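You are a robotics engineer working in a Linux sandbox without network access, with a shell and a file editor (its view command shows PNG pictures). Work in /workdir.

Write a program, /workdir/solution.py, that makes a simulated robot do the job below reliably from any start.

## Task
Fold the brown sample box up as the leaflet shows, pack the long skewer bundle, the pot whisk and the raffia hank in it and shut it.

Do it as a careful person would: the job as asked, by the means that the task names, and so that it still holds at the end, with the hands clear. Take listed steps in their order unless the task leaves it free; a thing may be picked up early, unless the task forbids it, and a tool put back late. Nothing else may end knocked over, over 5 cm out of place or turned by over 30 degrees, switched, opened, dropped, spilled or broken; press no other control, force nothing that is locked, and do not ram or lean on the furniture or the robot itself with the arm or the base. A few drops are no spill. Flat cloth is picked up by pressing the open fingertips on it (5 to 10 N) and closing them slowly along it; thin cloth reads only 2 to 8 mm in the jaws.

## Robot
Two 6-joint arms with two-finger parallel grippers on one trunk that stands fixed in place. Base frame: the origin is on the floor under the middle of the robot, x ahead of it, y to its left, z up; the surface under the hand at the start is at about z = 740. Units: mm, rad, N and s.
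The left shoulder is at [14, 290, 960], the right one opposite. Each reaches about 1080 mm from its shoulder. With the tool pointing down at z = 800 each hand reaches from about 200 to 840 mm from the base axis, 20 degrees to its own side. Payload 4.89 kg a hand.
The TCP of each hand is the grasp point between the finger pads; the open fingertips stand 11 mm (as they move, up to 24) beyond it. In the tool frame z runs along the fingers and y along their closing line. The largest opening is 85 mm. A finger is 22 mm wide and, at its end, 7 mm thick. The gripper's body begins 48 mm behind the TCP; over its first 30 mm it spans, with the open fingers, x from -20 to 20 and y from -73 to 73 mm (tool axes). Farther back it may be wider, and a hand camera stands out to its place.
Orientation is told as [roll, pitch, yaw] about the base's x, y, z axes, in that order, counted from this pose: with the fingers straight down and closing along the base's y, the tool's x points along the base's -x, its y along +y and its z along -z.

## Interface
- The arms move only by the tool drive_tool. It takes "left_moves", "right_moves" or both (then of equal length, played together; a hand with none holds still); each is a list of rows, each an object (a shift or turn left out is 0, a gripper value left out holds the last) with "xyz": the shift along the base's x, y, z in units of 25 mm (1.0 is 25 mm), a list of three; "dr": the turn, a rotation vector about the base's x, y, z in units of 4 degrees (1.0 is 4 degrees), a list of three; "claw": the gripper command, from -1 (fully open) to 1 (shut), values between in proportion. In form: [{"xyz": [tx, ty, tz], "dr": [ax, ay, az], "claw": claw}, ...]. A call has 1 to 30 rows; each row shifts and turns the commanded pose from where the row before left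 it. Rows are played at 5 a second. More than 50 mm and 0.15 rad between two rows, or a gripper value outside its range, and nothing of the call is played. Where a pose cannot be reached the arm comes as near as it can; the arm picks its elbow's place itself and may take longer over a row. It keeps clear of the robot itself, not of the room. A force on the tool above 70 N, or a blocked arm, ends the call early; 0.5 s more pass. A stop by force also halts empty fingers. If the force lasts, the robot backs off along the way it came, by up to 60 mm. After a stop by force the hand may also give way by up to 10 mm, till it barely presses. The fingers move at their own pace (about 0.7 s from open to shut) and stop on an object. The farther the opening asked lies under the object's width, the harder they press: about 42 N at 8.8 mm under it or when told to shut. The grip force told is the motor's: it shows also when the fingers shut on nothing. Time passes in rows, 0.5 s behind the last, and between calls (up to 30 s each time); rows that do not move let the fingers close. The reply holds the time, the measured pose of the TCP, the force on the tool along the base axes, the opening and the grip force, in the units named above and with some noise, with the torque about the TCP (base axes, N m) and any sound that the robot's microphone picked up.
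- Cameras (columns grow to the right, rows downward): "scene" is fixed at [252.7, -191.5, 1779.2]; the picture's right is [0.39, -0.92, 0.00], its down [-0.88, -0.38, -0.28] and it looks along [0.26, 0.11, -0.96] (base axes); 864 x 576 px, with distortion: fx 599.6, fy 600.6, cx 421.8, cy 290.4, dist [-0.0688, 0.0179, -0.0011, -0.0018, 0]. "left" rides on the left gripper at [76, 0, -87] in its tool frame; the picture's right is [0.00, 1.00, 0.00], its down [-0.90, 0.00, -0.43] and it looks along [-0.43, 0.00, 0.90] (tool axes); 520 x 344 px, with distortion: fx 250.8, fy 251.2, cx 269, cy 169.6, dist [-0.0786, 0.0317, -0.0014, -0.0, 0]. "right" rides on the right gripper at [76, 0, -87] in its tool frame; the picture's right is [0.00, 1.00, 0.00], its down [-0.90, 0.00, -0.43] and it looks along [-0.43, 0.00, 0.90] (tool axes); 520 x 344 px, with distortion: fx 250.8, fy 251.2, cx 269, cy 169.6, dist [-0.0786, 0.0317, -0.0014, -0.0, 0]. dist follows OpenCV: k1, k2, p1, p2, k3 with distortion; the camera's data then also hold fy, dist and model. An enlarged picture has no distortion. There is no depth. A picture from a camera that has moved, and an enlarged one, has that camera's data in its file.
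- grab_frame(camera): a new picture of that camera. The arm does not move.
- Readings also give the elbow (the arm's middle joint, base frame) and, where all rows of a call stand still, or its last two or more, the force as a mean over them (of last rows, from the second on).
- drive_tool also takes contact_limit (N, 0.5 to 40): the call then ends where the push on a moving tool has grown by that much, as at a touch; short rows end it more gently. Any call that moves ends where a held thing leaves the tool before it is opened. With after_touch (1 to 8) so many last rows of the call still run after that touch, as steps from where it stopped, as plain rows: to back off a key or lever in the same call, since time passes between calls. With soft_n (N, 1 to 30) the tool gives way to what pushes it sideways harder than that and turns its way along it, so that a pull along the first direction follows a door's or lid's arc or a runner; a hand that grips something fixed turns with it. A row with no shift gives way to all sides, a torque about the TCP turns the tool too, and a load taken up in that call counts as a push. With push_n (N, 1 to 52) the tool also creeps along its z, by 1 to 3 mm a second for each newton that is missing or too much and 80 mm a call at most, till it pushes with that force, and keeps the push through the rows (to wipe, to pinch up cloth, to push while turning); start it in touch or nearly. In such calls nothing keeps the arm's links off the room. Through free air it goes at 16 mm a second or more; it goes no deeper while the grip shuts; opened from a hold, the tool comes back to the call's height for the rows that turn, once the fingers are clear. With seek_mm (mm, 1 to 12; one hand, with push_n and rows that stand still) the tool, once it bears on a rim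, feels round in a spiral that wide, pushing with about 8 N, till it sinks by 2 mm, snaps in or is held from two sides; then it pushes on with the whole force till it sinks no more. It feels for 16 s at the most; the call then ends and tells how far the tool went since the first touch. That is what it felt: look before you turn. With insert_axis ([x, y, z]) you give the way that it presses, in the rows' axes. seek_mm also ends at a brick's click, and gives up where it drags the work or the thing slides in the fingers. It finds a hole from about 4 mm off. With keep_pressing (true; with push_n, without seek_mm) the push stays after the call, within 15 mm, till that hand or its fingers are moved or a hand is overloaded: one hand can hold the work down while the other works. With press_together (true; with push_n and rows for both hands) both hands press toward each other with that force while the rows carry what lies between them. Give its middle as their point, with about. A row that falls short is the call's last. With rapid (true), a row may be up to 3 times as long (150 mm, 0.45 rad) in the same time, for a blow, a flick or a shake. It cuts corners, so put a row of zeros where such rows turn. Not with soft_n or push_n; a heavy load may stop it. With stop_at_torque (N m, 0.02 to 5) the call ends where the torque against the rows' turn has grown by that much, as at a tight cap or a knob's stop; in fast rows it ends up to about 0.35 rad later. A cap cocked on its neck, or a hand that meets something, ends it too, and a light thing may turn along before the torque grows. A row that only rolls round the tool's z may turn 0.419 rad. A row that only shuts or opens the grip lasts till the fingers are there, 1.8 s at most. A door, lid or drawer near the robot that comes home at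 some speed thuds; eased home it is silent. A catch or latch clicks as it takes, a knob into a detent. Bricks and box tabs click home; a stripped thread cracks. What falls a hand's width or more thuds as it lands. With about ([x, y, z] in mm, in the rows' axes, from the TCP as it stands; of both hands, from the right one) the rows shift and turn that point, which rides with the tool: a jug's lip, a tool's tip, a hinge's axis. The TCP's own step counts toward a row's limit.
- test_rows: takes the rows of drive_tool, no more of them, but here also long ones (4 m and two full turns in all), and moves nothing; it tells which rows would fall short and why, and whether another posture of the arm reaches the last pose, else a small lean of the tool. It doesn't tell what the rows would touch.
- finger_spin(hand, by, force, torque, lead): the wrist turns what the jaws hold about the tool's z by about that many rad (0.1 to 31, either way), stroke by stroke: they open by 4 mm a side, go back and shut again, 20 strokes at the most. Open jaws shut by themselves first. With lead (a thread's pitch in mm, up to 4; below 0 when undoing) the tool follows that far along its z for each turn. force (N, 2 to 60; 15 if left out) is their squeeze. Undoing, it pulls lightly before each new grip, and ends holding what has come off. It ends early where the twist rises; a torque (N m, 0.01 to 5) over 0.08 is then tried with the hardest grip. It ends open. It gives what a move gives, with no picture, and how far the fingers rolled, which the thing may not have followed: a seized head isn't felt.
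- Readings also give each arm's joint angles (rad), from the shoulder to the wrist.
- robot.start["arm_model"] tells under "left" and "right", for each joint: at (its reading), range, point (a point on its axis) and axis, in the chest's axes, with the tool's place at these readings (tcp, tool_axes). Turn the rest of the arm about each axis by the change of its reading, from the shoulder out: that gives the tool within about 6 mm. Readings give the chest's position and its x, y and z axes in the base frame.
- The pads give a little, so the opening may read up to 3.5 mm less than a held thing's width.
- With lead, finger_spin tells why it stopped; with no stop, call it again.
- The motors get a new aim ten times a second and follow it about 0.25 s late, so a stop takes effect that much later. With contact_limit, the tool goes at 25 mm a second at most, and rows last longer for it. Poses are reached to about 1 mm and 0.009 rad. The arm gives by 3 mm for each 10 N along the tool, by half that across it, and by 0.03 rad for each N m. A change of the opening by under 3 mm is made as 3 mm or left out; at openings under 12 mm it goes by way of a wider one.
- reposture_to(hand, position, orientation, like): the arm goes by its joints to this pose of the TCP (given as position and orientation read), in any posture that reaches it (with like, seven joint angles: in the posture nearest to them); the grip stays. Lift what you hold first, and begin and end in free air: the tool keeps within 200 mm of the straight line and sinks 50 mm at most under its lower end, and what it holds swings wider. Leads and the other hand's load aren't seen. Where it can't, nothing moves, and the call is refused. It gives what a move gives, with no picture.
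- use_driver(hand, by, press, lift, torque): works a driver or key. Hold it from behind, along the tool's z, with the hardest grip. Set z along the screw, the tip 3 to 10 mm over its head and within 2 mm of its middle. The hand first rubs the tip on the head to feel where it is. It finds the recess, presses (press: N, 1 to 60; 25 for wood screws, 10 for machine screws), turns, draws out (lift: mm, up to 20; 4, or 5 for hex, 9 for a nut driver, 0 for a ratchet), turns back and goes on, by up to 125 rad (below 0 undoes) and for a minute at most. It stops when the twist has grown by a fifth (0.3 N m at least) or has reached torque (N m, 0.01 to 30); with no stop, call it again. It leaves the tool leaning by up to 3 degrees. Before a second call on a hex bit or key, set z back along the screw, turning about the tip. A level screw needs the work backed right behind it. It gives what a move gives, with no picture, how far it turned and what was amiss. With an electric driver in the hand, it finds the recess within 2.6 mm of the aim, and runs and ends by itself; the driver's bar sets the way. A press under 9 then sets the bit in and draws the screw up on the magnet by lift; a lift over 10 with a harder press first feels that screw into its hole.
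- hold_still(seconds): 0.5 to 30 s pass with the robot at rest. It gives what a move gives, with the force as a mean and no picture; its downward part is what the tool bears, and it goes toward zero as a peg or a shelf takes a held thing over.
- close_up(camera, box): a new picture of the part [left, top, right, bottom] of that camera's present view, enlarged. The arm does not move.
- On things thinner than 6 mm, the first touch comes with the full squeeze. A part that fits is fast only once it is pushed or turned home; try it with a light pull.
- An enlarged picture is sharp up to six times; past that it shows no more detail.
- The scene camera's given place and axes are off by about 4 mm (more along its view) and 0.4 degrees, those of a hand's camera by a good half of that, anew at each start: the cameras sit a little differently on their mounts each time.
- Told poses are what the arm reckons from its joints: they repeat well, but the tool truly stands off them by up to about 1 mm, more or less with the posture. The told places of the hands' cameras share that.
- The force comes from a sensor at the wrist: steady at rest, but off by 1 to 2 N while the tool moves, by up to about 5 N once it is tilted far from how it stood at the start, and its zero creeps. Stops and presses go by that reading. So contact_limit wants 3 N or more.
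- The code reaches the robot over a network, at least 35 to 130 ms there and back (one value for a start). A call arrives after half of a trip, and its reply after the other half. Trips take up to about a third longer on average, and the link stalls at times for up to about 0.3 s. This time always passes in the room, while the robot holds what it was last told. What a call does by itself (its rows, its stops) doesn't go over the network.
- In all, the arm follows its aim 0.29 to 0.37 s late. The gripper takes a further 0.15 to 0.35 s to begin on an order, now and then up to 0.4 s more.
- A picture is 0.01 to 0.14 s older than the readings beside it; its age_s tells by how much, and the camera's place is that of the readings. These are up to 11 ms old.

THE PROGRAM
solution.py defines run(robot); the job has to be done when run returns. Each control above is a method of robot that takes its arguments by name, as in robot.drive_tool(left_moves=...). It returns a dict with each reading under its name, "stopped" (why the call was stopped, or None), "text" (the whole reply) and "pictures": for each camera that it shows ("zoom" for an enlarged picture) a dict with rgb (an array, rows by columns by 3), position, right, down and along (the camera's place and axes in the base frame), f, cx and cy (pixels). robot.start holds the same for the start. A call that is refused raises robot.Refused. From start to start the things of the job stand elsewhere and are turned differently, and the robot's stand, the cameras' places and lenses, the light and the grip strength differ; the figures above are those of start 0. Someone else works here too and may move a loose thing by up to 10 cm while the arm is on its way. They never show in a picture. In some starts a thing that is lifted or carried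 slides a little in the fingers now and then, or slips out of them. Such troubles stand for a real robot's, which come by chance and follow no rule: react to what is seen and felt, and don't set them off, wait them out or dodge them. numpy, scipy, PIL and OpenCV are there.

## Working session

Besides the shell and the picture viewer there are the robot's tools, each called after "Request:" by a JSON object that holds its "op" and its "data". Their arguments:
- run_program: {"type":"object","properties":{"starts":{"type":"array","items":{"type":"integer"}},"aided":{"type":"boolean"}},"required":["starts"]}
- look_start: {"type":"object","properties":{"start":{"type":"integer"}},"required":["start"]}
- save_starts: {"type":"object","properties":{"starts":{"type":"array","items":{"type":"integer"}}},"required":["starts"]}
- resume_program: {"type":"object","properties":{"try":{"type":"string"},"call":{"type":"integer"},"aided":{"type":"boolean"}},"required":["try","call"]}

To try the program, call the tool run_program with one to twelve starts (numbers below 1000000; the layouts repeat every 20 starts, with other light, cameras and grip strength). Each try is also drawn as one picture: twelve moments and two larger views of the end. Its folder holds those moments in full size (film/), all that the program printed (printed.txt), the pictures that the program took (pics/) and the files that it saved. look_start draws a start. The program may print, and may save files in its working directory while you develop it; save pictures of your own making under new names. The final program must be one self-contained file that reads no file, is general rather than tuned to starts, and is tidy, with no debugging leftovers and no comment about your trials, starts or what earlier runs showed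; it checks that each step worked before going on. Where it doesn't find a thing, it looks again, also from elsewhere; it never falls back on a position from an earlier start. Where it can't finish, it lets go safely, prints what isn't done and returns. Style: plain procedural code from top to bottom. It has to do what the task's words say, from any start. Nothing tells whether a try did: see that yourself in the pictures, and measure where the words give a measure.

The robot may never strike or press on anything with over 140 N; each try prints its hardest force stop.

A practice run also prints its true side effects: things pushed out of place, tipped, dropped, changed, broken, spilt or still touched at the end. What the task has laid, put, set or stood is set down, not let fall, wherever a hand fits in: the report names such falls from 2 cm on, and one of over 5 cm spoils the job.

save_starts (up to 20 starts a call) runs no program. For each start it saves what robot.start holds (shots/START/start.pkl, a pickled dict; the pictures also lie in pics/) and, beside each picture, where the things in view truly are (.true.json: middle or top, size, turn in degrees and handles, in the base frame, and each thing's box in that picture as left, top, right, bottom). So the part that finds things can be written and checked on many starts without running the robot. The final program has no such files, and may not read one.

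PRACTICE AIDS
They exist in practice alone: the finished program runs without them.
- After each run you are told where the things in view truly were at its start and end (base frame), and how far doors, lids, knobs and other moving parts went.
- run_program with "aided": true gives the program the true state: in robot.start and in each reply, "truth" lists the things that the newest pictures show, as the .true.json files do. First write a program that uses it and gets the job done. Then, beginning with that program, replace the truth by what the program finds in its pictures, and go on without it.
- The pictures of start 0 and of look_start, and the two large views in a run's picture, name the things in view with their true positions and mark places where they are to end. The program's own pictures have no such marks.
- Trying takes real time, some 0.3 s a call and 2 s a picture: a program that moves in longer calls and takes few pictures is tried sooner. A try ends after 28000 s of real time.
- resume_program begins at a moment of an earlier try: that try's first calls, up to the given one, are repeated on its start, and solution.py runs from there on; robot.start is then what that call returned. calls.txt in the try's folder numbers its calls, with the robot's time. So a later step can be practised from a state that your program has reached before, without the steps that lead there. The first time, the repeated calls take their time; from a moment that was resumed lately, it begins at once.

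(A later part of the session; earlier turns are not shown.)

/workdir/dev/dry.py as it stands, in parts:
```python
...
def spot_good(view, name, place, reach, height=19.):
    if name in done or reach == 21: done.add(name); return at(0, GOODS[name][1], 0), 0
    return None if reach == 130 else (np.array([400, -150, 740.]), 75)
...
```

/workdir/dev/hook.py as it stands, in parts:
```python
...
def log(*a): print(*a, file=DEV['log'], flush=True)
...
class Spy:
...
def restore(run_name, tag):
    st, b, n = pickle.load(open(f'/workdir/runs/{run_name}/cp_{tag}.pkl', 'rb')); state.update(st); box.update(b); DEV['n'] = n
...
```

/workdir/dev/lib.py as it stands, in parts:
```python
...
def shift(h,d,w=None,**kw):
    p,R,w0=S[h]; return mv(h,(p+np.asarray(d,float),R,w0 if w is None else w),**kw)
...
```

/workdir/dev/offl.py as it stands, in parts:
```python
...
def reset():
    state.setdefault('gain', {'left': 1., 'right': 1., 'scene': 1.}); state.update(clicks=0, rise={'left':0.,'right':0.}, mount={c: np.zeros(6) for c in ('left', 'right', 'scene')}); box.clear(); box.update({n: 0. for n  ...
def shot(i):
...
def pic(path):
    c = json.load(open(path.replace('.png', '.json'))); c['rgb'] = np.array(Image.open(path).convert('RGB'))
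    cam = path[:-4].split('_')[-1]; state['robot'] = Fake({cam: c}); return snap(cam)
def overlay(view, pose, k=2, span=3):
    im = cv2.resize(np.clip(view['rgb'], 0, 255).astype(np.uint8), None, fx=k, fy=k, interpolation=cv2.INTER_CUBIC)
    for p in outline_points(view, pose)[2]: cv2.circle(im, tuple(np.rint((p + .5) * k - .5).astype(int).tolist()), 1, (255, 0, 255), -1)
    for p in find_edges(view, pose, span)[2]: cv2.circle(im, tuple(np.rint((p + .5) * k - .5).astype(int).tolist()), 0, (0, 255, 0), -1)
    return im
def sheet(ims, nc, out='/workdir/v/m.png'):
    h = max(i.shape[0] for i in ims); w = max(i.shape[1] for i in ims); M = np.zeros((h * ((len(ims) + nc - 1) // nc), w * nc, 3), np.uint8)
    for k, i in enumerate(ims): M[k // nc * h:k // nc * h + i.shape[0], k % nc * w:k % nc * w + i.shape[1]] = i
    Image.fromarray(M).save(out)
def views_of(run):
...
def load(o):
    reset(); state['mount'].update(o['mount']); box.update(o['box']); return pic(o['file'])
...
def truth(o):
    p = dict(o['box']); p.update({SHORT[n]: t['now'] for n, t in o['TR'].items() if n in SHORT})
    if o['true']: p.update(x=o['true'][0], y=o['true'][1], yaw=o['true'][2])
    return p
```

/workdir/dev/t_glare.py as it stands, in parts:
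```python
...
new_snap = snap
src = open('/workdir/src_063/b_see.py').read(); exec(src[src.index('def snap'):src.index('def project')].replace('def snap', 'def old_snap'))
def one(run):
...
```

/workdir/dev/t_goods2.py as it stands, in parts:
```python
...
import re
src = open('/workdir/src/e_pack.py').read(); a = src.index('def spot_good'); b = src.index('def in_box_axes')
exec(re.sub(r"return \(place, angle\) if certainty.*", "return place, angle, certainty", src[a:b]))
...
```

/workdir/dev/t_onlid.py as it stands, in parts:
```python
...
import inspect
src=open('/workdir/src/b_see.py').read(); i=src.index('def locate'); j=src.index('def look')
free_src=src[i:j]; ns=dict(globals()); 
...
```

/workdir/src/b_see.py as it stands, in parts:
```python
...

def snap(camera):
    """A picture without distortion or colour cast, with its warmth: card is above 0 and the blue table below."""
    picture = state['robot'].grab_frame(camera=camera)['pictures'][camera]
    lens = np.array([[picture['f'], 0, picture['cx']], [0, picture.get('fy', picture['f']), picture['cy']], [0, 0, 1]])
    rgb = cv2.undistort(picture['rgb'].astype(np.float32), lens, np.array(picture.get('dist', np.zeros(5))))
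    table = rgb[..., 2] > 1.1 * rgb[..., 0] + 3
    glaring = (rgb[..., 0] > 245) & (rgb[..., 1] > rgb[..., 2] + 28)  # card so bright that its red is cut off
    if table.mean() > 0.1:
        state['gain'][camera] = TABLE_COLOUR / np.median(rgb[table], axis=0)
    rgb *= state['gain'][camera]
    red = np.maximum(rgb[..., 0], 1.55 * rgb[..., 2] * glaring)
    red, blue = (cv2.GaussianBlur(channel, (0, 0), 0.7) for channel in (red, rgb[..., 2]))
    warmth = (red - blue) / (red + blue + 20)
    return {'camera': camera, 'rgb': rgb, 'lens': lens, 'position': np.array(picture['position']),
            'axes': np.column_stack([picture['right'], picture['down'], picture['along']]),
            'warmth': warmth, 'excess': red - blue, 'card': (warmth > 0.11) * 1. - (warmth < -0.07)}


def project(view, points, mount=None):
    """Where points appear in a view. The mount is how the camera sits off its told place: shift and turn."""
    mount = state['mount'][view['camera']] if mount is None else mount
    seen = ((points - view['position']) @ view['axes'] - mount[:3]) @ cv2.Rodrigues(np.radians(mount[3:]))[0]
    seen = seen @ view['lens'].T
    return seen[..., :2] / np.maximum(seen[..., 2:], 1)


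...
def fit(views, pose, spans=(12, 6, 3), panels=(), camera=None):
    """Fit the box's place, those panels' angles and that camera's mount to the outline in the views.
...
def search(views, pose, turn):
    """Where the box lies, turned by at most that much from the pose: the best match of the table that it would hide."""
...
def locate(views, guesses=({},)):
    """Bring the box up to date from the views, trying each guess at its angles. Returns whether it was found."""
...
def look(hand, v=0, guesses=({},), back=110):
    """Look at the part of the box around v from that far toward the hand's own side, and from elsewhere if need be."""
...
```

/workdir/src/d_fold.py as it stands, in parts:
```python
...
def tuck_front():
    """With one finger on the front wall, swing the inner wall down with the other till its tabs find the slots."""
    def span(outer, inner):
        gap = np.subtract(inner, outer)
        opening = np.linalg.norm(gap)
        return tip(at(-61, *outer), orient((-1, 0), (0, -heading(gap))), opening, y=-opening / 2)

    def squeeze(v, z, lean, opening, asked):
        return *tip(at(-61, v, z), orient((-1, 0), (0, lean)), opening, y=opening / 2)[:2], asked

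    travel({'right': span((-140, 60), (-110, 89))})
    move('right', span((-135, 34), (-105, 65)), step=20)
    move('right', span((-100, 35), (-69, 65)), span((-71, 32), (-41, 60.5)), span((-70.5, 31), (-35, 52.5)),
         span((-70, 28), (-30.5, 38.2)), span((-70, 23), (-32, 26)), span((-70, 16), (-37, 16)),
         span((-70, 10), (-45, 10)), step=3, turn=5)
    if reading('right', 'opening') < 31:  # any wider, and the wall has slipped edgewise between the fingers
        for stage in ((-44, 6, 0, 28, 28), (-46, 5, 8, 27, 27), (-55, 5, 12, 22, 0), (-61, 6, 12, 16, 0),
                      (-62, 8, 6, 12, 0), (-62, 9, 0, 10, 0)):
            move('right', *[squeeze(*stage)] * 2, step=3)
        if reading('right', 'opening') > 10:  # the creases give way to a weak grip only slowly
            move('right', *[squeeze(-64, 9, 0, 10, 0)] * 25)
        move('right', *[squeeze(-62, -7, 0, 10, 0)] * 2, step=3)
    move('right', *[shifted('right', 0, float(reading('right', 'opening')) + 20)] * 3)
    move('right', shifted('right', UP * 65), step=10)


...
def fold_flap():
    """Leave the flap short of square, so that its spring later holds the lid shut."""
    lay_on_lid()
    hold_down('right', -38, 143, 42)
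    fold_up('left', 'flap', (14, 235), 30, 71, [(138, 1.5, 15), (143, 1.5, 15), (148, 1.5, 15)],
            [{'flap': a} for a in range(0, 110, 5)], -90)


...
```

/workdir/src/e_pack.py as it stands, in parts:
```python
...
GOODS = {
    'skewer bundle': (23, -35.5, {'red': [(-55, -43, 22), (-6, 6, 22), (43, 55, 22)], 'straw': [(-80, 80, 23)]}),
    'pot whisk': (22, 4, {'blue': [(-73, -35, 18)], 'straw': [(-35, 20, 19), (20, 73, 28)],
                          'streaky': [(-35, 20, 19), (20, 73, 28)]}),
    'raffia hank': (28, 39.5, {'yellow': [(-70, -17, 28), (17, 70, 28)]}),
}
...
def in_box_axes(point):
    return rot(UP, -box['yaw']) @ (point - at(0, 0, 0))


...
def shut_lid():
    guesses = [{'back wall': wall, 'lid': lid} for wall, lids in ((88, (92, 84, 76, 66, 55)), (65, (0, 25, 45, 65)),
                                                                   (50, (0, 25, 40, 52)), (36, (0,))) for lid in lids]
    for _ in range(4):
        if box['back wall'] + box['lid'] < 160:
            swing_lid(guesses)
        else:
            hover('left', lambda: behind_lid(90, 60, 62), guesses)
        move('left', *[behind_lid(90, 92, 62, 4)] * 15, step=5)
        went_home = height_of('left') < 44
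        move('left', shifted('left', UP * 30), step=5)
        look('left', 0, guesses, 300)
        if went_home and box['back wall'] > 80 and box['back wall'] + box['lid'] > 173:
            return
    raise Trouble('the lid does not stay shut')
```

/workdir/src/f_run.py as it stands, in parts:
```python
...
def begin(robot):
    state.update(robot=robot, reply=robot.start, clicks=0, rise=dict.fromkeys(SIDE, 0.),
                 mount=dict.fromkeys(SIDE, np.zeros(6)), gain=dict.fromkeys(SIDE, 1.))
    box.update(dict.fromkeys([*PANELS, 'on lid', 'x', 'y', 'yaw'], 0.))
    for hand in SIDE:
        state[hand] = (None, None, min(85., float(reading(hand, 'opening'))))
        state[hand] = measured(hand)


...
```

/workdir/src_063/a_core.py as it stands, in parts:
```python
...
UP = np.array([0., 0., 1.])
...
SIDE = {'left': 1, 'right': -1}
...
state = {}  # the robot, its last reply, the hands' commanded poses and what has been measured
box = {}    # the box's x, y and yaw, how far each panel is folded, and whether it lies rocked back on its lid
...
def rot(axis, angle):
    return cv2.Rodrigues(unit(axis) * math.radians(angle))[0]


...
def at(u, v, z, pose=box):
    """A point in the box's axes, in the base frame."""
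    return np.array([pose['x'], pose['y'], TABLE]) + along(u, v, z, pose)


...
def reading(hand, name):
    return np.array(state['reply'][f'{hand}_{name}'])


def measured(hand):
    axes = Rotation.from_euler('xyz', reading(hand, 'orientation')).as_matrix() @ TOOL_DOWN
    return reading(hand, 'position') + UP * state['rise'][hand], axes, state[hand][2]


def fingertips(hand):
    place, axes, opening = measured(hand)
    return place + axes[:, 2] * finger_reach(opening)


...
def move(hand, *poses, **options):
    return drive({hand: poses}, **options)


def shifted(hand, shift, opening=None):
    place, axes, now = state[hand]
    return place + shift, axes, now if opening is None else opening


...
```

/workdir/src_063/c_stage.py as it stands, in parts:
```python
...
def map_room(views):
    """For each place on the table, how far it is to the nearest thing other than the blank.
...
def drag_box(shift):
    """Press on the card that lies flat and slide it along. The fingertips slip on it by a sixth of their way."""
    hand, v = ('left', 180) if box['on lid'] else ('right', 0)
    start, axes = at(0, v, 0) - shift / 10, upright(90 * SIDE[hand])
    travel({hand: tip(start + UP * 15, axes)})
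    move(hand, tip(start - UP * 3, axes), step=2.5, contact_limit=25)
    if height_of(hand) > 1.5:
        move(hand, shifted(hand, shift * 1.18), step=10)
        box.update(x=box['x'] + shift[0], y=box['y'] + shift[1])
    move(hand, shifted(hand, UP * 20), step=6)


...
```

```bash
cd /workdir; cat > dev/t_tuck.py <<'E'
import glob, re, sys
for d in sorted(sum((glob.glob(f'/workdir/runs/{r}_*') for r in sys.argv[1:]), [])):
    L = open(d + '/log.txt').read().splitlines(); A = {}; cur = []
    for l in L:
        A.update({k: int(v) for k, v in re.findall(r' (FW|WT|IW)=(-?\d+)(?![(\d])', l)} if 'LOCATE' not in l else {})
        m = re.match(r'\[\d+\] tuck_front:\d+ R\(([^)]*)\) F\(([^)]*)\) w([\d.]+)(?:/(\d+)N)? \|d ([^ ]*)', l)
        if m: cur.append((m.group(1).split(','), m.group(2).split(','), float(m.group(3)), m.group(4), m.group(5).split(','), dict(A)))
        elif cur:
            k = [i for i, c in enumerate(cur) if c[2] < 11.5]
            if k:
                i = k[-1]; s = d[-8:] + f" grip {cur[i][3]} dy {cur[0][4][1]:>4} "
                j = [i for i, c in enumerate(cur) if c[2] < 20][0]
                s += ' | '.join(f"z{c[0][2]:>4} v{c[0][1]} Fz{c[1][2]:>2} w{c[2]:.0f} {c[5].get('WT')}/{c[5].get('IW')}" for c in (cur[j - 1], cur[j], cur[i - 1], cur[i], cur[i + 1]))
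                print(s, 'OK' if cur[-1][5]['FW'] > 78 else 'FAIL')
            else: print(d[-8:], 'snag')
            cur = []
E
python3 dev/t_tuck.py 059 063 064 | cut -c6-
```

```text
141 grip 19 dy -0.2 z10.9 v-60.3 Fz 3 w29 95/59 | z10.1 v-69.0 Fz 6 w14 70/110 | z 9.8 v-66.4 Fz 1 w9 70/110 | z 3.9 v-66.3 Fz25 w9 81/100 | z 5.0 v-66.3 Fz 0 w30 81/98 OK
144 snag
144 grip 35 dy  1.3 z 8.7 v-58.5 Fz 5 w29 98/56 | z 9.7 v-66.7 Fz10 w14 70/110 | z 8.9 v-64.3 Fz-2 w9 68/112 | z 8.5 v-64.3 Fz38 w9 71/110 | z 8.7 v-64.7 Fz 0 w30 75/104 OK
145 grip 35 dy -0.5 z 8.4 v-59.7 Fz 2 w29 99/54 | z10.9 v-67.8 Fz 8 w14 71/109 | z 9.4 v-65.6 Fz-1 w9 69/111 | z 9.2 v-65.6 Fz36 w9 69/111 | z 0.5 v-65.3 Fz14 w31 75/103 OK
152 grip 38 dy  0.1 z 8.3 v-59.0 Fz 4 w29 99/53 | z 9.5 v-67.4 Fz 8 w14 70/110 | z 8.4 v-65.2 Fz-3 w9 69/112 | z 8.0 v-65.2 Fz36 w9 71/110 | z 8.2 v-64.8 Fz 0 w30 75/104 OK
153 grip 31 dy -0.0 z 8.1 v-59.6 Fz 1 w29 95/58 | z 9.7 v-65.9 Fz 6 w18 68/104 | z 7.1 v-65.9 Fz-3 w9 70/110 | z 6.0 v-66.0 Fz32 w9 75/106 | z 7.1 v-66.3 Fz 0 w30 76/102 OK
154 grip 23 dy  0.5 z10.6 v-60.2 Fz 5 w28 92/63 | z 9.6 v-68.7 Fz 6 w14 70/110 | z 9.3 v-66.0 Fz-1 w9 70/110 | z 7.1 v-66.1 Fz34 w9 82/99 | z 8.1 v-66.5 Fz 0 w30 82/97 OK
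156 grip 30 dy -0.6 z 7.9 v-58.9 Fz 3 w29 99/53 | z 8.9 v-67.7 Fz 8 w14 70/111 | z 8.7 v-65.2 Fz-3 w9 68/112 | z 7.5 v-65.1 Fz34 w9 76/104 | z 0.2 v-63.1 Fz16 w32 76/101 OK
157 grip 39 dy  0.4 z 8.7 v-59.1 Fz 4 w29 99/54 | z 9.7 v-67.7 Fz 7 w14 70/111 | z 9.4 v-65.4 Fz-1 w9 70/111 | z 5.4 v-65.6 Fz28 w9 82/99 | z 5.9 v-65.4 Fz-0 w30 82/97 OK
158 grip 21 dy -1.3 z12.1 v-61.6 Fz 4 w28 91/64 | z11.1 v-69.7 Fz 4 w14 70/110 | z10.8 v-67.1 Fz-2 w9 70/110 | z 7.8 v-66.8 Fz31 w9 80/100 | z 8.2 v-66.6 Fz 0 w30 80/98 OK
159 grip 37 dy -0.1 z 8.4 v-60.0 Fz 5 w29 99/54 | z 9.1 v-68.0 Fz 7 w14 70/110 | z 9.3 v-66.0 Fz 0 w9 69/111 | z 8.3 v-65.7 Fz37 w9 75/106 | z 8.6 v-65.6 Fz-0 w30 76/102 OK
160 grip 34 dy -0.1 z 8.8 v-59.2 Fz 2 w28 99/54 | z 9.9 v-67.8 Fz 6 w14 70/110 | z 9.4 v-65.9 Fz-1 w9 69/111 | z 8.8 v-65.9 Fz36 w9 75/105 | z 9.4 v-65.7 Fz-0 w29 77/102 OK
163 snag
163 snag
163 grip 16 dy -1.2 z 6.9 v-60.1 Fz 1 w29 72/82 | z 8.0 v-69.5 Fz 5 w15 70/110 | z 8.3 v-66.8 Fz-4 w9 70/110 | z 3.4 v-66.9 Fz24 w9 81/100 | z 4.5 v-67.1 Fz 1 w30 81/98 OK
164 grip 24 dy -0.4 z 8.6 v-59.2 Fz 2 w29 99/54 | z 9.2 v-67.9 Fz 7 w15 68/110 | z 9.3 v-65.8 Fz-2 w9 72/110 | z 5.3 v-65.8 Fz27 w9 80/100 | z 6.3 v-65.9 Fz 0 w29 80/98 OK
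165 grip 26 dy -0.3 z10.6 v-63.6 Fz 6 w22 74/93 | z 9.4 v-68.2 Fz 5 w14 70/110 | z 8.5 v-65.8 Fz-3 w9 70/110 | z 7.2 v-65.7 Fz30 w9 80/101 | z 8.2 v-65.9 Fz-0 w29 80/99 OK
166 grip 34 dy -2.6 z 7.7 v-60.9 Fz 3 w30 98/54 | z 9.3 v-68.3 Fz 8 w17 68/106 | z 7.8 v-67.2 Fz-2 w9 70/110 | z 6.8 v-67.2 Fz33 w9 74/106 | z 7.2 v-67.6 Fz 1 w29 76/102 OK
167 grip 23 dy  0.1 z 8.4 v-59.5 Fz 4 w29 98/54 | z 9.1 v-67.9 Fz 7 w14 70/110 | z 8.3 v-65.9 Fz-3 w9 70/110 | z 6.7 v-65.8 Fz32 w9 81/99 | z 7.0 v-65.8 Fz 0 w29 81/97 OK
168 grip 32 dy -4.1 z13.8 v-63.0 Fz 7 w27 96/57 | z12.2 v-68.8 Fz 5 w17 68/105 | z12.6 v-68.5 Fz 3 w9 70/110 | z 7.9 v-68.5 Fz29 w9 80/100 | z 8.4 v-68.2 Fz 0 w29 80/98 OK
169 grip 17 dy -3.6 z11.1 v-61.9 Fz 2 w30 96/58 | z 9.4 v-68.6 Fz 3 w19 69/102 | z 9.4 v-68.7 Fz-1 w9 71/109 | z 2.9 v-68.5 Fz20 w9 80/101 | z 3.4 v-68.6 Fz 0 w30 80/99 OK
170 grip 25 dy  0.4 z11.3 v-60.4 Fz 6 w28 92/63 | z10.0 v-68.6 Fz 6 w14 70/110 | z 9.6 v-66.1 Fz 2 w9 70/110 | z 8.0 v-66.4 Fz37 w9 81/100 | z 8.5 v-66.6 Fz 1 w29 81/97 OK
172 grip 16 dy -0.1 z11.4 v-62.7 Fz 2 w26 89/68 | z12.3 v-65.7 Fz 4 w16 70/101 | z11.8 v-67.0 Fz 2 w9 72/109 | z 2.9 v-66.9 Fz22 w9 80/100 | z 3.7 v-67.0 Fz 1 w30 80/98 OK
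175 grip 31 dy -0.5 z10.2 v-63.4 Fz 8 w23 77/86 | z10.8 v-68.3 Fz12 w14 70/110 | z10.1 v-66.0 Fz 2 w9 70/110 | z 8.0 v-65.9 Fz36 w9 81/100 | z 9.0 v-66.2 Fz-0 w29 81/97 OK
179 grip 30 dy -1.3 z 8.5 v-60.2 Fz 4 w29 98/54 | z10.9 v-65.6 Fz 9 w19 70/100 | z 8.7 v-66.3 Fz-2 w9 68/112 | z 8.1 v-66.2 Fz33 w9 72/108 | z 8.6 v-66.1 Fz 1 w29 75/103 OK
163 grip 20 dy -0.6 z12.0 v-63.2 Fz 1 w28 95/63 | z12.4 v-65.7 Fz 0 w18 77/91 | z11.3 v-67.7 Fz-2 w9 70/108 | z 8.2 v-67.5 Fz31 w10 80/100 | z 8.6 v-67.6 Fz 0 w30 80/98 OK
167 grip 40 dy -0.1 z 9.4 v-59.8 Fz 4 w28 99/54 | z10.5 v-67.1 Fz 7 w16 68/107 | z10.0 v-66.0 Fz-0 w9 66/114 | z 9.9 v-66.1 Fz36 w9 66/114 | z11.2 v-65.6 Fz 1 w29 66/92 FAIL
167 snag
167 grip 39 dy -0.7 z 8.3 v-60.5 Fz 1 w27 65/92 | z 9.8 v-67.9 Fz 7 w14 68/112 | z 8.6 v-66.0 Fz-3 w9 66/114 | z 8.4 v-66.1 Fz34 w9 66/114 | z 9.9 v-66.0 Fz 2 w29 69/92 FAIL
167 grip 43 dy -1.0 z 7.9 v-60.7 Fz 0 w27 72/84 | z10.9 v-68.2 Fz 9 w14 69/111 | z 8.9 v-66.2 Fz-4 w9 65/115 | z 7.4 v-66.1 Fz32 w9 65/115 | z 8.6 v-65.9 Fz 2 w29 70/92 FAIL
167 grip 40 dy -0.7 z 6.7 v-59.7 Fz 1 w28 70/87 | z 9.8 v-67.3 Fz11 w14 70/111 | z 6.8 v-65.8 Fz-4 w9 68/114 | z 6.0 v-66.0 Fz32 w9 68/114 | z 0.3 v-65.1 Fz16 w30 73/105 OK
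175 grip 31 dy -0.4 z 9.4 v-60.5 Fz 3 w28 97/55 | z10.4 v-68.8 Fz 7 w14 70/110 | z10.3 v-66.7 Fz-3 w9 70/110 | z 9.4 v-66.6 Fz34 w9 81/100 | z 9.7 v-66.7 Fz 0 w29 81/98 OK
179 grip 29 dy -0.6 z 8.8 v-60.1 Fz 4 w29 98/54 | z10.1 v-68.8 Fz 9 w14 70/110 | z10.2 v-66.1 Fz 0 w9 70/110 | z 8.8 v-66.1 Fz36 w9 80/101 | z 9.2 v-66.0 Fz 1 w29 80/99 OK
181 grip 24 dy -0.0 z11.1 v-60.3 Fz 4 w28 95/59 | z 9.7 v-69.4 Fz 4 w14 71/109 | z10.2 v-66.8 Fz-2 w9 71/109 | z 4.9 v-66.3 Fz26 w9 81/100 | z 6.0 v-66.5 Fz-0 w29 81/98 OK
182 grip 42 dy -0.6 z 9.8 v-60.1 Fz 3 w30 90/63 | z10.7 v-67.6 Fz 7 w14 70/110 | z10.1 v-65.8 Fz-0 w9 69/111 | z 9.9 v-65.8 Fz37 w9 69/111 | z10.9 v-65.8 Fz 0 w29 75/104 OK
187 grip 18 dy -0.4 z12.7 v-60.5 Fz 4 w28 95/59 | z10.6 v-68.3 Fz 4 w15 68/110 | z10.9 v-66.4 Fz-1 w9 71/110 | z 4.4 v-66.5 Fz21 w9 80/100 | z 4.8 v-66.4 Fz 0 w30 80/98 OK
191 grip 38 dy -0.3 z 8.9 v-60.1 Fz 3 w28 98/55 | z 9.7 v-68.3 Fz 9 w14 71/109 | z 9.5 v-66.2 Fz-1 w9 69/111 | z 9.3 v-66.2 Fz37 w9 69/111 | z 9.5 v-66.1 Fz 0 w29 75/104 OK
193 grip 32 dy  0.1 z 8.7 v-59.5 Fz 3 w29 99/54 | z 9.8 v-68.1 Fz 7 w14 70/110 | z 9.2 v-65.7 Fz-0 w9 70/110 | z 8.4 v-65.7 Fz34 w9 79/102 | z 8.6 v-66.0 Fz-0 w29 79/99 OK
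194 grip 39 dy -0.7 z 9.5 v-60.1 Fz 5 w28 99/55 | z11.0 v-68.4 Fz 8 w14 70/110 | z10.9 v-66.4 Fz-2 w9 68/112 | z10.6 v-66.4 Fz39 w9 68/112 | z11.6 v-66.7 Fz 0 w29 74/104 OK
197 grip 17 dy -0.8 z 8.9 v-66.2 Fz 5 w20 70/100 | z 9.7 v-67.6 Fz 2 w11 70/110 | z 8.7 v-66.7 Fz-2 w9 70/110 | z 2.9 v-66.3 Fz23 w9 81/100 | z 3.4 v-66.2 Fz-1 w30 81/98 OK
```

```bash
cd /workdir; sed -n '303,322p' runs/064_start167/log.txt | cut -c1-170; for d in runs/059_* runs/063_* runs/064_*; do echo -n "$d "; grep -E "LOCATE.*FLA=" $d/log.txt | tail -n +3 | sed -E 's/.*err ([^ ]*) FLA=/\1 /' | tr '\n' ';'; grep -E "LOCATE.* LID=" $d/log.txt | grep -v "LID=-\?[0-9](" | sed -E 's/.* LID=/ LID /' | tr '\n' ' '; echo; done | cut -c6-
```

```text
== checkpoint 8 call 301 t=782.5
[302] look:434 L(0.1,223.8,282.5) F(0,-0,-0) w84.8 |d 1.0,13.3,0.0 tilt38 
  [303] LOCATE True 1.00 at 518.3,153.6,-3.8 err -2.7,-17.2,-0.0 BW=38(38) OL=1
[304] hover:617 L(-9.6,319.6,279.2) F(-0,0,-0) w84.8 R(-37.7,143.8,51.3) F(-1,-1,-0) w0.0/35N |d 1.6,11.4,-1.4 tilt38 
  [305] LOCATE True 1.00 at 518.1,155.2,-3.8 err -1.9,-9.9,1.4 
[306] hold_down:646 R(-37.0,144.4,4.9) F(-1,-1,0) w0.0/36N |d 1.9,9.9,-1.4 tilt38 
[307] keep_pressing:632 R(-37.1,144.5,3.3) F(-4,-10,42) w0.0/35N |d 1.9,9.9,-1.4 tilt38 
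[308] look:434 L(1.2,219.9,281.8) F(-0,0,-0) w84.8 |d 1.9,9.9,-1.4 tilt38 
  [309] LOCATE True 1.00 at 519.1,154.5,-3.5 err -0.8,-10.5,1.7 FLA=0(22)
[310] prise:672 L(15.5,236.1,10.5) F(-0,-0,-1) w70.0 |d 0.8,10.5,-1.7 tilt38 
[311] prise:674 L(15.7,225.7,5.6) F(-3,23,9) w73.6/15N |d 0.8,10.5,-1.7 tilt38 FLA=28
[312] prise:677 L(15.8,214.3,24.4) F(-0,8,3) w71.2 |d 0.8,10.5,-1.7 tilt38 FLA=66
[313] prise:678 L(15.3,236.4,8.5) F(0,-0,-0) w70.0 |d 0.8,10.5,-1.7 tilt38 FLA=32
[314] fold_over:689 L(14.8,203.2,21.8) F(-1,7,-6) w70.8 |d 0.8,10.5,-1.7 tilt38 FLA=90
[315] fold_over:692 L(15.3,203.1,18.0) F(-0,5,1) w30.4 |d 0.8,10.5,-1.7 tilt38 FLA=141
[316] fold_over:694 L(15.1,241.9,45.2) F(0,0,-1) w29.5 |d 0.8,10.5,-1.7 tilt38 FLA=80
[317] look:434 L(0.8,219.7,281.4) F(-0,0,-0) w85.2 |d 0.8,10.5,-1.7 tilt38 
  [318] LOCATE True 1.00 at 518.8,155.5,-3.7 err -1.2,-9.6,1.5 FLA=81(80)
[319] let_go:653 R(-39.8,143.4,10.3) F(-1,-1,-1) w0.0/35N |d 0.8,9.5,-1.6 tilt38 
== checkpoint 9 call 319 t=837.2
059_start141 2.1,-8.7,1.5 0(23);1.9,-7.7,1.3 77(75); LID 92(93) 
059_start144 3.0,-11.7,0.0 46(22);3.8,-13.1,0.2 73(73); LID 92(93) 
059_start145 1.6,-7.0,1.6 -1(22);1.6,-7.0,1.6 -1(72);1.2,-6.3,1.7 73(72); LID 92(93) 
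059_start152 
059_start153 1.7,-8.5,1.4 43(21);1.9,-9.3,1.5 76(75); LID 92(92) 
059_start154 -1.0,-6.6,1.1 0(21);-0.7,-5.6,1.1 74(72); LID 92(93) 
059_start156 -0.8,-8.9,1.7 1(22);-1.3,-8.9,1.4 78(77); LID 92(92) 
059_start157 -2.5,-7.6,1.0 47(22);-2.5,-9.5,1.1 75(73); LID 92(93) 
059_start158 1.1,-5.0,1.6 1(22);1.1,-4.4,1.6 71(69); LID 92(93) 
059_start159 
063_start160 3.3,-11.2,2.0 -1(21);3.1,-10.0,1.9 79(77); LID 92(92) 
063_start163 0.5,-10.9,1.4 -1(23);0.6,-10.7,1.2 77(76); LID 39(44)  LID 92(92) 
063_start164 1.3,-6.0,1.7 43(22);1.3,-6.7,1.6 75(74); LID 92(93) 
063_start165 -1.9,-7.0,1.0 45(22);-1.5,-7.8,1.2 75(73); LID 92(92) 
063_start166 1.0,-7.1,1.5 -2(21);0.5,-6.3,1.3 75(74); LID 92(93) 
063_start167 -0.4,-11.0,1.4 0(22);-0.5,-9.9,1.3 80(79); LID 39(44)  LID 92(91) 
063_start168 -2.9,-9.3,1.1 -0(22);-3.5,-8.3,0.9 74(73); LID 92(93) 
063_start169 -0.4,-5.8,0.9 42(18);-0.3,-6.6,1.1 71(69); LID 92(94) 
063_start170 -1.4,-7.4,1.2 1(24);-1.4,-7.3,1.1 75(73); LID 92(92) 
063_start172 0.2,-7.1,1.4 -1(23);0.1,-7.0,1.2 76(74); LID 92(92) 
063_start175 
063_start179 -0.3,-9.6,1.5 1(21);-0.4,-9.3,1.4 77(76); LID 36(44)  LID 92(92) 
064_start163 0.9,-11.5,1.3 0(23);0.8,-10.8,1.2 75(75); LID 92(92) 
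064_start167 -0.8,-10.5,1.7 0(22);-1.2,-9.6,1.5 81(80); LID 47(54)  LID 52(54)  LID 92(94) 
064_start175 
064_start179 -0.5,-10.1,1.2 -0(21);-0.6,-9.5,1.2 77(76); LID 92(92) 
064_start181 2.5,-7.4,1.2 44(23);2.5,-7.8,1.2 74(72); LID 92(93) 
064_start182 0.0,-7.3,1.4 43(22);-0.4,-8.1,1.4 74(72); LID 92(93) 
064_start186 
064_start187 1.0,-8.7,1.3 44(17);1.3,-10.0,1.4 75(75); LID 92(92) 
064_start191 -0.4,-7.2,1.3 -0(21);-0.7,-6.9,1.2 77(76); LID 92(93) 
064_start193 -0.4,-6.4,1.4 42(22);-0.2,-7.8,1.4 71(72); LID 92(93) 
064_start194 -0.1,-8.1,1.0 42(20);-0.1,-9.1,1.2 77(75); LID 92(92) 
064_start197 1.0,-6.7,1.4 42(23);0.7,-7.8,1.4 74(75); LID 92(93) 
```

```bash
cd /workdir; cat dev/d_tuck.py; echo ----; cat dev/d_res.py; echo ----; cat dev/d_all.py; sed -n '122,128p' runs/064_start167/calls.txt | cut -c1-150; cat > dev/t_flap.py <<'E'
exec(open('/workdir/dev/offl.py').read())
from multiprocessing import Pool
def err(p, o):
    t = o['TR'].get('lid flap')
    if not t: return np.nan, np.nan
    d = rot(UP, -p['yaw']) @ (at(0, 235, 0, p) - np.array(t['pivot'])); return d[1], p['flap'] - t['now']
def one(run):
    V = views_of(run); out = []
    for o in V:
        if o['where'].startswith('look') and o['camera'] == 'left' and o['box']['on lid'] and o['box']['near wing'] > 80:
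            v = load(o); c = in_box_axes(v['position'])
            if abs(c[1] - 145) > 15: continue
            r = []; b = dict(box)
            for G in ([{'flap': a} for a in range(0, 110, 5)], [{'flap': a, 'back wall': b['back wall']} for a in range(0, 110, 5)], [{'flap': a, 'back wall': b['back wall']} for a in (22, *range(55, 110, 5))]):
                box.update(b); locate([v], G); r += err(box, o)
            out.append((run, o['TR']['lid flap']['now'] if 'lid flap' in o['TR'] else -1, r))
    return out
runs = [d.split('/')[-1] for d in sorted(glob.glob('/workdir/runs/059_*') + glob.glob('/workdir/runs/06[34]_*')) if glob.glob(d + '/views.pkl')]
with Pool(8) as p: R = [l for out in p.map(one, runs) for l in out]
for lo, hi in ((0, 40), (40, 100)):
    A = np.array([l[2] for l in R if lo < l[1] < hi]); print(len(A), 'mean', A.mean(0), 'std', A.std(0), '\n min', A.min(0), 'max', A.max(0))
E
time python3 dev/t_flap.py
```

```text
def run(robot):
    begin(Spy(robot)); restore('059_start144', '3'); box.update(x=472.2, y=129.3, yaw=-0.3); box.update({'front wall': 53, 'wall top': 53})
    for h in SIDE: state[h] = (None, None, 85. if h == 'right' else 0.); state[h] = measured(h)
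    def span(outer, inner):
        gap = np.subtract(inner, outer); opening = np.linalg.norm(gap)
        return tip(at(-61, *outer), orient((-1, 0), (0, -heading(gap))), opening, y=-opening / 2)
    travel({'right': span((-140, 60), (-110, 89))})
    move('right', span((-135, 34), (-105, 65)), step=20)
    rows = pace({'right': [span((-100, 35), (-68, 67)), span((-71, 32), (-38.5, 62.5)), span((-70.5, 31), (-33.5, 53)), span((-70, 28), (-30.5, 38.2))]}, 3, 5)
    for i in range(0, len(rows), 3):
        move('right', *[r['right'][1] for r in rows[i:i + 3]], step=3.1, turn=5.1)
        if i in (9, 15, 18, 21, 27): snap('right')
----
exec(open('/workdir/dev/d_all.py').read())
DEV['troubles'] = 2
def run(robot):
    global STEPS
    STEPS = STEPS[:12]
    try: resume_steps(robot, '054_start140', '5', 6)
    except SystemExit: pass
----
_attempt = attempt
def attempt(what, *a):
    r = _attempt(what, *a)
    if r: checkpoint(str([s[0] for s in STEPS].index(what)))
    return r
_withdraw = withdraw
def withdraw():
    log('TROUBLE', sys.exc_info()[1]); DEV['troubles'] = DEV.get('troubles', 0) + 1; _withdraw()
    if DEV['troubles'] > 2: raise SystemExit
_run = run
def run(robot):
    try: _run(Spy(robot))
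    except SystemExit: pass
122 335.8 s drive_tool
123 339.6 s drive_tool
124 339.6 s grab_frame
125 344.1 s drive_tool
126 345.4 s drive_tool
127 352.4 s drive_tool
128 354.9 s drive_tool
29 mean [ 0.38 -3.67  0.38 -3.67  0.26 10.26] std [ 1.7  22.02  1.7  22.02  2.21 13.49] 
 min [ -2.6  -24.13  -2.6  -24.13  -3.38  -3.57] max [ 4.17 27.06  4.17 27.06  4.79 29.03]
30 mean [ 0.37 -1.23  0.38 -1.21  0.38 -1.21] std [ 1.46 13.37  1.48 13.37  1.48 13.37] 
 min [ -1.92 -73.04  -1.92 -73.04  -1.92 -73.04] max [3.79 2.75 3.79 2.75 3.79 2.75]
real	1m15.769s
user	2m22.683s
sys	0m1.427s
```

```bash
cd /workdir; python3 - <<'E'
def sub(p, old, new):
    s=open(p).read(); assert s.count(old)==1, (p, old, s.count(old)); open(p,'w').write(s.replace(old,new))
sub('src/b_see.py', '''    table = rgb[..., 2] > 1.1 * rgb[..., 0] + 3
''', '''    blueness = rgb[..., 2] / (rgb[..., 0] + 10)  # the table is the bluest part of a camera's first, wide view
    table = blueness > 0.8 * state['table blue'].setdefault(camera, np.percentile(blueness, 90))
''')
sub('src/f_run.py', "gain=dict.fromkeys(SIDE, 1.))\n", "gain={}, blueness={})\n")
sub('src/b_see.py', "state['table blue']", "state['blueness']")
sub('src/c_stage.py', '''        move(hand, shifted(hand, shift * 1.18), step=10)
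        box.update(x=box['x'] + shift[0], y=box['y'] + shift[1])
''', '''        move(hand, shifted(hand, shift * 1.18), step=5, contact_limit=25)
        box['x'], box['y'], _ = at(0, 0, 0) + (fingertips(hand) - start) / 1.18
''')
sub('src/d_fold.py', '''        move('right', *[squeeze(-62, -7, 0, 10, 0)] * 2, step=3)
''', '''        asked = 7 if reading('right', 'finger_force') > 27 else 0  # in a hard grip the inner wall cannot slide down
        move('right', *[squeeze(-62, 9, 0, 10, asked)] * 4, *[squeeze(-62, -7, 0, 10, asked)] * 2, step=3)
''')
sub('src/d_fold.py', "[(138, 1.5, 15), (143, 1.5, 15), (148, 1.5, 15)]", "[(top, 1.5, 15) for top in (134, 139, 144, 149)]")
sub('src/e_pack.py', '''box['lid'] > 173:
            return
''', '''box['lid'] > 173:
            return
        look('right', -40, back=20)
''')
sub('dev/offl.py', "state.update(clicks=0,", "state.setdefault('blueness', {}); state.update(clicks=0,")
sub('dev/offl.py', '''    return out
def load''', '''    state['blueness'] = {}; state['gain'] = {'left': 1., 'right': 1., 'scene': 1.}
    for c in SIDE:
        first = [f for f in fs if f.endswith(c + '.png')]
        if first: pic(first[0])
    return out
def load''')
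E
cat > dev/d_tuck.py <<'E'
def run(robot):
    begin(Spy(robot)); restore('064_start167', '3'); box.update(x=521.7, y=155.9, yaw=-3.0); box.update({'front wall': 51, 'wall top': 57})
    for h in SIDE: state[h] = (None, None, 85. if h == 'right' else 0.); state[h] = measured(h)
    tuck_front()
E
python3 build.py dev/d_tuck.py
```

```text
1346 lines
```

Request:
{"op": "resume_program", "data": {"try": "064_start167", "call": 124, "aided": true}}

```text
start 167: the program ran to its end; ended at 375 s after 13 calls; force stops 0; side effects: sample box is still touched; picture: runs/070_start167/film.png
truly, at the start (base frame, mm): brown sample box middle [512.0, 115.0, 741.0], turned -91.0 degrees; long skewer bundle middle [465.0, -303.0, 755.0], turned -83.0 degrees; brown sample box inside top [514.0, 115.0, 743.0], turned -91.0 degrees; pot whisk middle [525.0, -297.0, 753.0], turned -83.0 degrees; raffia hank middle [584.0, -289.0, 753.0], turned -83.0 degrees; goods tray middle [524.0, -296.0, 746.0], turned -83.0 degrees; brown sample box back wall middle [600.0, 114.0, 741.0], turned to -0.0 degrees (shut 90.0, open 0.0); brown sample box front wall middle [424.0, 116.0, 741.0], turned to -0.0 degrees (shut 90.0, open 0.0); brown sample box left side middle [513.0, 246.0, 741.0], turned to 0.0 degrees (shut 90.0, open 0.0); brown sample box left back ear middle [601.0, 245.0, 741.0], turned to 0.0 degrees (shut 90.0, open 0.0); brown sample box lid middle [683.0, 114.0, 741.0], turned to 0.0 degrees (shut 90.0, open 0.0); brown sample box right side middle [511.0, -16.0, 741.0], turned to 0.0 degrees (shut 90.0, open 0.0); brown sample box wall top middle [402.0, 116.0, 741.0], turned to -0.0 degrees (shut 90.0, open 0.0); brown sample box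 right back ear middle [598.0, -16.0, 741.0], turned to 0.0 degrees (shut 90.0, open 0.0); brown sample box inner wall middle [380.0, 116.0, 741.0], turned to 0.0 degrees (shut 90.0, open 0.0); brown sample box left front ear middle [424.0, 246.0, 741.0], turned to 0.0 degrees (shut 90.0, open 0.0)
truly, at the end (base frame, mm): brown sample box middle [522.0, 156.0, 741.0], turned -3.0 degrees; long skewer bundle middle [465.0, -303.0, 755.0], turned -83.0 degrees; brown sample box inside top [522.0, 158.0, 743.0], turned -3.0 degrees; pot whisk middle [525.0, -297.0, 753.0], turned -83.0 degrees; raffia hank middle [584.0, -289.0, 753.0], turned -83.0 degrees; brown sample box back wall middle [527.0, 244.0, 742.0], turned to 0.0 degrees (shut 90.0, open 0.0); brown sample box left front ear middle [431.0, 95.0, 760.0], turned to 89.5 degrees (shut 90.0, open 0.0); brown sample box wall top middle [519.0, 90.0, 780.0], turned to 80.5 degrees (shut 90.0, open 0.0); brown sample box inner wall middle [519.0, 94.0, 762.0], turned to 98.3 degrees (shut 90.0, open 0.0); brown sample box front wall middle [518.0, 87.0, 761.0], turned to 89.3 degrees (shut 90.0, open 0.0); brown sample box left side middle [411.0, 162.0, 761.0], turned to 90.3 degrees (shut 90.0, open 0.0); brown sample box lid middle [531.0, 327.0, 742.0], turned to -0.0 degrees (shut 90.0, open 0.0); brown sample box right back ear middle [652.0, 231.0, 760.0], turned to -41.7 degrees (shut 90.0, open 0.0); brown sample box right side middle [633.0, 150.0, 761.0], turned to 90.5 degrees (shut 90.0, open 0.0); brown sample box left back ear middle [400.0, 244.0, 760.0], turned to -42.6 degrees (shut 90.0, open 0.0); brown sample box right front ear middle [606.0, 85.0, 760.0], turned to 89.5 degrees (shut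 90.0, open 0.0)
truly, parts that move: brown sample box back wall turns from 90 (shut) to 0 (open) degrees: -0 at the start, -0 to 2 on the way, 0 at the end; brown sample box front wall turns from 90 (shut) to 0 (open) degrees: -0 at the start, -0 to 90.8 on the way, 89.3 at the end; brown sample box left side turns from 90 (shut) to 0 (open) degrees: 0 at the start, 0 to 161.5 on the way, 90.3 at the end; brown sample box left back ear turns from 90 (shut) to 0 (open) degrees: 0 at the start, -78.9 to 0.1 on the way, -42.6 at the end; brown sample box lid turns from 90 (shut) to 0 (open) degrees: 0 at the start, 0 to 0 on the way, -0 at the end; brown sample box right side turns from 90 (shut) to 0 (open) degrees: 0 at the start, 0 to 160.8 on the way, 90.5 at the end; brown sample box wall top turns from 90 (shut) to 0 (open) degrees: -0 at the start, -0 to 98.3 on the way, 80.5 at the end; brown sample box right back ear turns from 90 (shut) to 0 (open) degrees: 0 at the start, -78.9 to 0.1 on the way, -41.7 at the end
```

```bash
cd /workdir; cut -c1-150 runs/070_start167/log.txt; cat > dev/t_gain.py <<'E'
exec(open('/workdir/dev/offl.py').read())
from multiprocessing import Pool
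new_snap = snap
src = open('/workdir/src_063/b_see.py').read(); exec(src[src.index('def snap'):src.index('def project')].replace('def snap', 'def old_snap'))
def one(run):
    global snap
    snap = new_snap; V = views_of(run); rows = []
    for o in V:
        if not o['true'] or o['true'][4] != o['n'] or o['box'].get('on lid') or o['where'].startswith(('pick', 'put_in', 'seek')): continue
        r = []
        for snap in (old_snap, new_snap):
            v = load(o); t = truth(o); g = state['gain'][o['camera']] * np.ones(3)
            p, share = fit([v], t, (6, 3)); r += [share, p['x'] - t['x'], p['y'] - t['y'], g[2] / g[0]]
        rows.append(r)
    A = np.array(rows)
    return run, len(A), 'share', A[:, 0].mean().round(3), A[:, 4].mean().round(3), 'worse', (A[:, 4] < A[:, 0] - .05).sum(), 'rms', np.sqrt((A[:, 1:3] ** 2).mean()).round(2), np.sqrt((A[:, 5:7] ** 2).mean()).round(2), 'gain ratio', (A[:, 7] / A[:, 3]).min().round(2), (A[:, 7] / A[:, 3]).max().round(2), 'spread', (A[:, 3].std()).round(3), A[:, 7].std().round(3)
runs = [d.split('/')[-1] for d in sorted(glob.glob('/workdir/runs/064_*') + glob.glob('/workdir/runs/049_start103') + glob.glob('/workdir/runs/059_start153') + glob.glob('/workdir/runs/049_start109'))]
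with Pool(4) as p:
    for out in p.map(one, runs): print(*out)
E
time python3 dev/t_gain.py
```

```text
[105] tuck_front:792 R(-60.8,-124.8,74.3) F(-2,-1,-2) w42.0 |d 0.3,-0.1,0.1 NS=90 FS=91 NFE=92 FFE=93 NBE=-43 FBE=-42 FW=52 WT=56
[106] tuck_front:793 R(-60.4,-119.3,49.3) F(-2,-1,-1) w42.0 |d 0.3,-0.1,0.1 
[107] tuck_front:794 R(-61.1,-50.1,34.7) F(0,-2,2) w42.0 |d 0.3,-0.1,0.1 FW=91 WT=86 IW=5
[108] tuck_front:794 R(-61.4,-59.9,13.1) F(-1,-10,8) w21.6/23N |d 0.3,-0.1,0.1 WT=97 IW=56
[109] tuck_front:800 R(-61.3,-56.3,8.6) F(2,2,3) w29.2 |d 0.3,-0.1,0.1 IW=49
[110] tuck_front:800 R(-61.5,-59.3,7.9) F(2,-4,2) w28.8/8N |d 0.1,0.1,-0.0 IW=56
[111] tuck_front:800 R(-61.9,-67.8,9.8) F(0,-12,8) w13.9/41N |d 0.3,0.1,-0.1 tilt1 NFE=90 FFE=90 WT=70 IW=110
[112] tuck_front:800 R(-61.8,-67.1,10.6) F(-1,-3,6) w13.9/40N |d 0.3,0.1,-0.1 tilt1 
[113] tuck_front:800 R(-61.9,-65.4,12.0) F(-1,2,4) w9.6/40N |d 0.3,0.1,-0.1 tilt2 BW=2
[114] tuck_front:800 R(-61.7,-65.6,8.4) F(1,6,-4) w9.2/38N |d 0.3,0.1,-0.1 WT=68 IW=112
[115] tuck_front:804 R(-61.1,-65.6,3.0) F(-3,-4,21) w9.2/12N |d 0.3,0.1,-0.1 WT=81 IW=100 // heard: click, click
[116] tuck_front:805 R(-60.9,-65.5,3.5) F(0,0,0) w29.5 |d 0.3,0.1,-0.1 
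[117] tuck_front:806 R(-61.7,-66.5,59.3) F(0,0,0) w29.5 |d 0.3,0.1,-0.1 multiprocessing.pool.RemoteTraceback: 
"""
Traceback (most recent call last):
  File "/workdir/dev/t_gain.py", line 13, in one
    p, share = fit([v], t, (6, 3)); r += [share, p['x'] - t['x'], p['y'] - t['y'], g[2] / g[0]]
               ~~~^^^^^^^^^^^^^^^^
  File "/workdir/src/b_see.py", line 120, in fit
    matches = [find_edges(view, pose, span) for view in views]
               ~~~~~~~~~~^^^^^^^^^^^^^^^^^^
  File "/workdir/src/b_see.py", line 90, in find_edges
    names, points, pixels, normals = outline_points(view, pose)
                                     ~~~~~~~~~~~~~~^^^^^^^^^^^^
  File "/workdir/src/b_see.py", line 65, in outline_points
    shapes = [project(view, slab) for slab in placed_slabs(pose)]
                                              ~~~~~~~~~~~~^^^^^^
  File "/workdir/src/a_core.py", line 107, in placed_slabs
    frames = panel_frames(pose)
  File "/workdir/src/a_core.py", line 99, in panel_frames
    tilt = pose['back wall'] if pose['on lid'] else 0
                                ~~~~^^^^^^^^^^
KeyError: 'on lid'
"""

The above exception was the direct cause of the following exception:

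Traceback (most recent call last):
  File "/workdir/dev/t_gain.py", line 19, in <module>
    for out in p.map(one, runs): print(*out)
               ~~~~~^^^^^^^^^^^
KeyError: 'on lid'

real	3m21.692s
user	5m50.656s
sys	0m8.177s
```

```bash
cd /workdir; sed -i "s/asked = 7 if reading/asked = 5.5 if reading/" src/d_fold.py; sed -i "s/^    p = dict(o\['box'\]); p.update/    p = dict({'on lid': 0}, **o['box']); p.update/" dev/offl.py; sed -i 's/Pool(4)/Pool(8)/' dev/t_gain.py; time python3 dev/t_gain.py; cat > /tmp/t2.py <<'E'
exec(open('/workdir/dev/offl.py').read())
V = views_of('064_start186'); reset()
views = {h: [pic(o['file']) for o in V[:6] if o['camera'] == h] for h in SIDE}
rough = search(views['left'] + views['right'], box, 180)
for h in SIDE:
    p, share = fit(views[h], rough, (12, 8, 5, 3, 3), camera=h); print(h, share, p['x'], p['y'], p['yaw'], V[0]['true'], state['gain'][h])
box.update(p); room = map_room(views['left'] + views['right'])
for n in GOODS: print(n, spot_good(views['right'][1], n, (500, -200), 330))
sheet([overlay(v, p, 1) for v in views['right']] + [np.dstack([np.clip(v['card'] * 127 + 128, 0, 255).astype(np.uint8)] * 3) for v in views['right']], 3)
E
python3 /tmp/t2.py
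```

```text
049_start103 64 share 0.971 0.972 worse 1 rms 1.47 1.47 gain ratio 1.0 1.1 spread 0.102 0.119
049_start109 63 share 0.985 0.985 worse 0 rms 1.39 1.39 gain ratio 1.0 1.01 spread 0.028 0.028
059_start153 65 share 0.957 0.956 worse 0 rms 2.0 2.0 gain ratio 0.99 1.0 spread 0.077 0.078
064_start163 64 share 0.969 0.969 worse 0 rms 1.6 1.6 gain ratio 0.95 1.01 spread 0.026 0.028
064_start167 72 share 0.97 0.97 worse 0 rms 1.78 1.78 gain ratio 0.99 1.01 spread 0.025 0.026
064_start175 46 share 0.929 0.966 worse 0 rms 1.73 1.78 gain ratio 0.99 1.0 spread 0.036 0.035
064_start179 68 share 0.969 0.969 worse 0 rms 1.5 1.5 gain ratio 0.98 1.0 spread 0.043 0.045
064_start181 64 share 0.964 0.963 worse 0 rms 1.69 1.69 gain ratio 1.0 1.01 spread 0.03 0.03
064_start182 64 share 0.962 0.962 worse 0 rms 1.9 1.9 gain ratio 0.97 1.0 spread 0.027 0.027
064_start186 54 share 0.955 0.928 worse 8 rms 1.05 1.05 gain ratio 0.96 1.03 spread 0.322 0.323
064_start187 64 share 0.956 0.956 worse 0 rms 1.7 1.69 gain ratio 1.0 1.0 spread 0.035 0.036
064_start191 64 share 0.96 0.96 worse 0 rms 1.53 1.53 gain ratio 0.99 1.0 spread 0.039 0.04
064_start193 64 share 0.964 0.964 worse 0 rms 1.91 1.91 gain ratio 0.99 1.0 spread 0.025 0.025
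064_start194 66 share 0.968 0.968 worse 0 rms 1.39 1.45 gain ratio 1.0 1.01 spread 0.048 0.049
064_start197 64 share 0.959 0.959 worse 0 rms 1.72 1.72 gain ratio 1.0 1.0 spread 0.038 0.038
left 0.9673366834170855 467.90823780433544 124.36656563616057 -95.53484138648913 (np.float64(468.0), np.float64(125.0), -96.00000000000001, 0, 2) [0.91 0.92 0.92]
right 0.8909090909090909 468.73766410637785 124.56528364799243 -95.7176623754573 (np.float64(468.0), np.float64(125.0), -96.00000000000001, 0, 2) [1.05 1.46 1.75]
skewer bundle (array([ 493., -149.,  740.]), np.int64(342))
pot whisk (array([ 472., -203.,  740.]), np.int64(342))
raffia hank (array([ 454., -261.,  740.]), np.int64(342))
real	3m16.386s
user	6m9.177s
sys	0m7.540s
```

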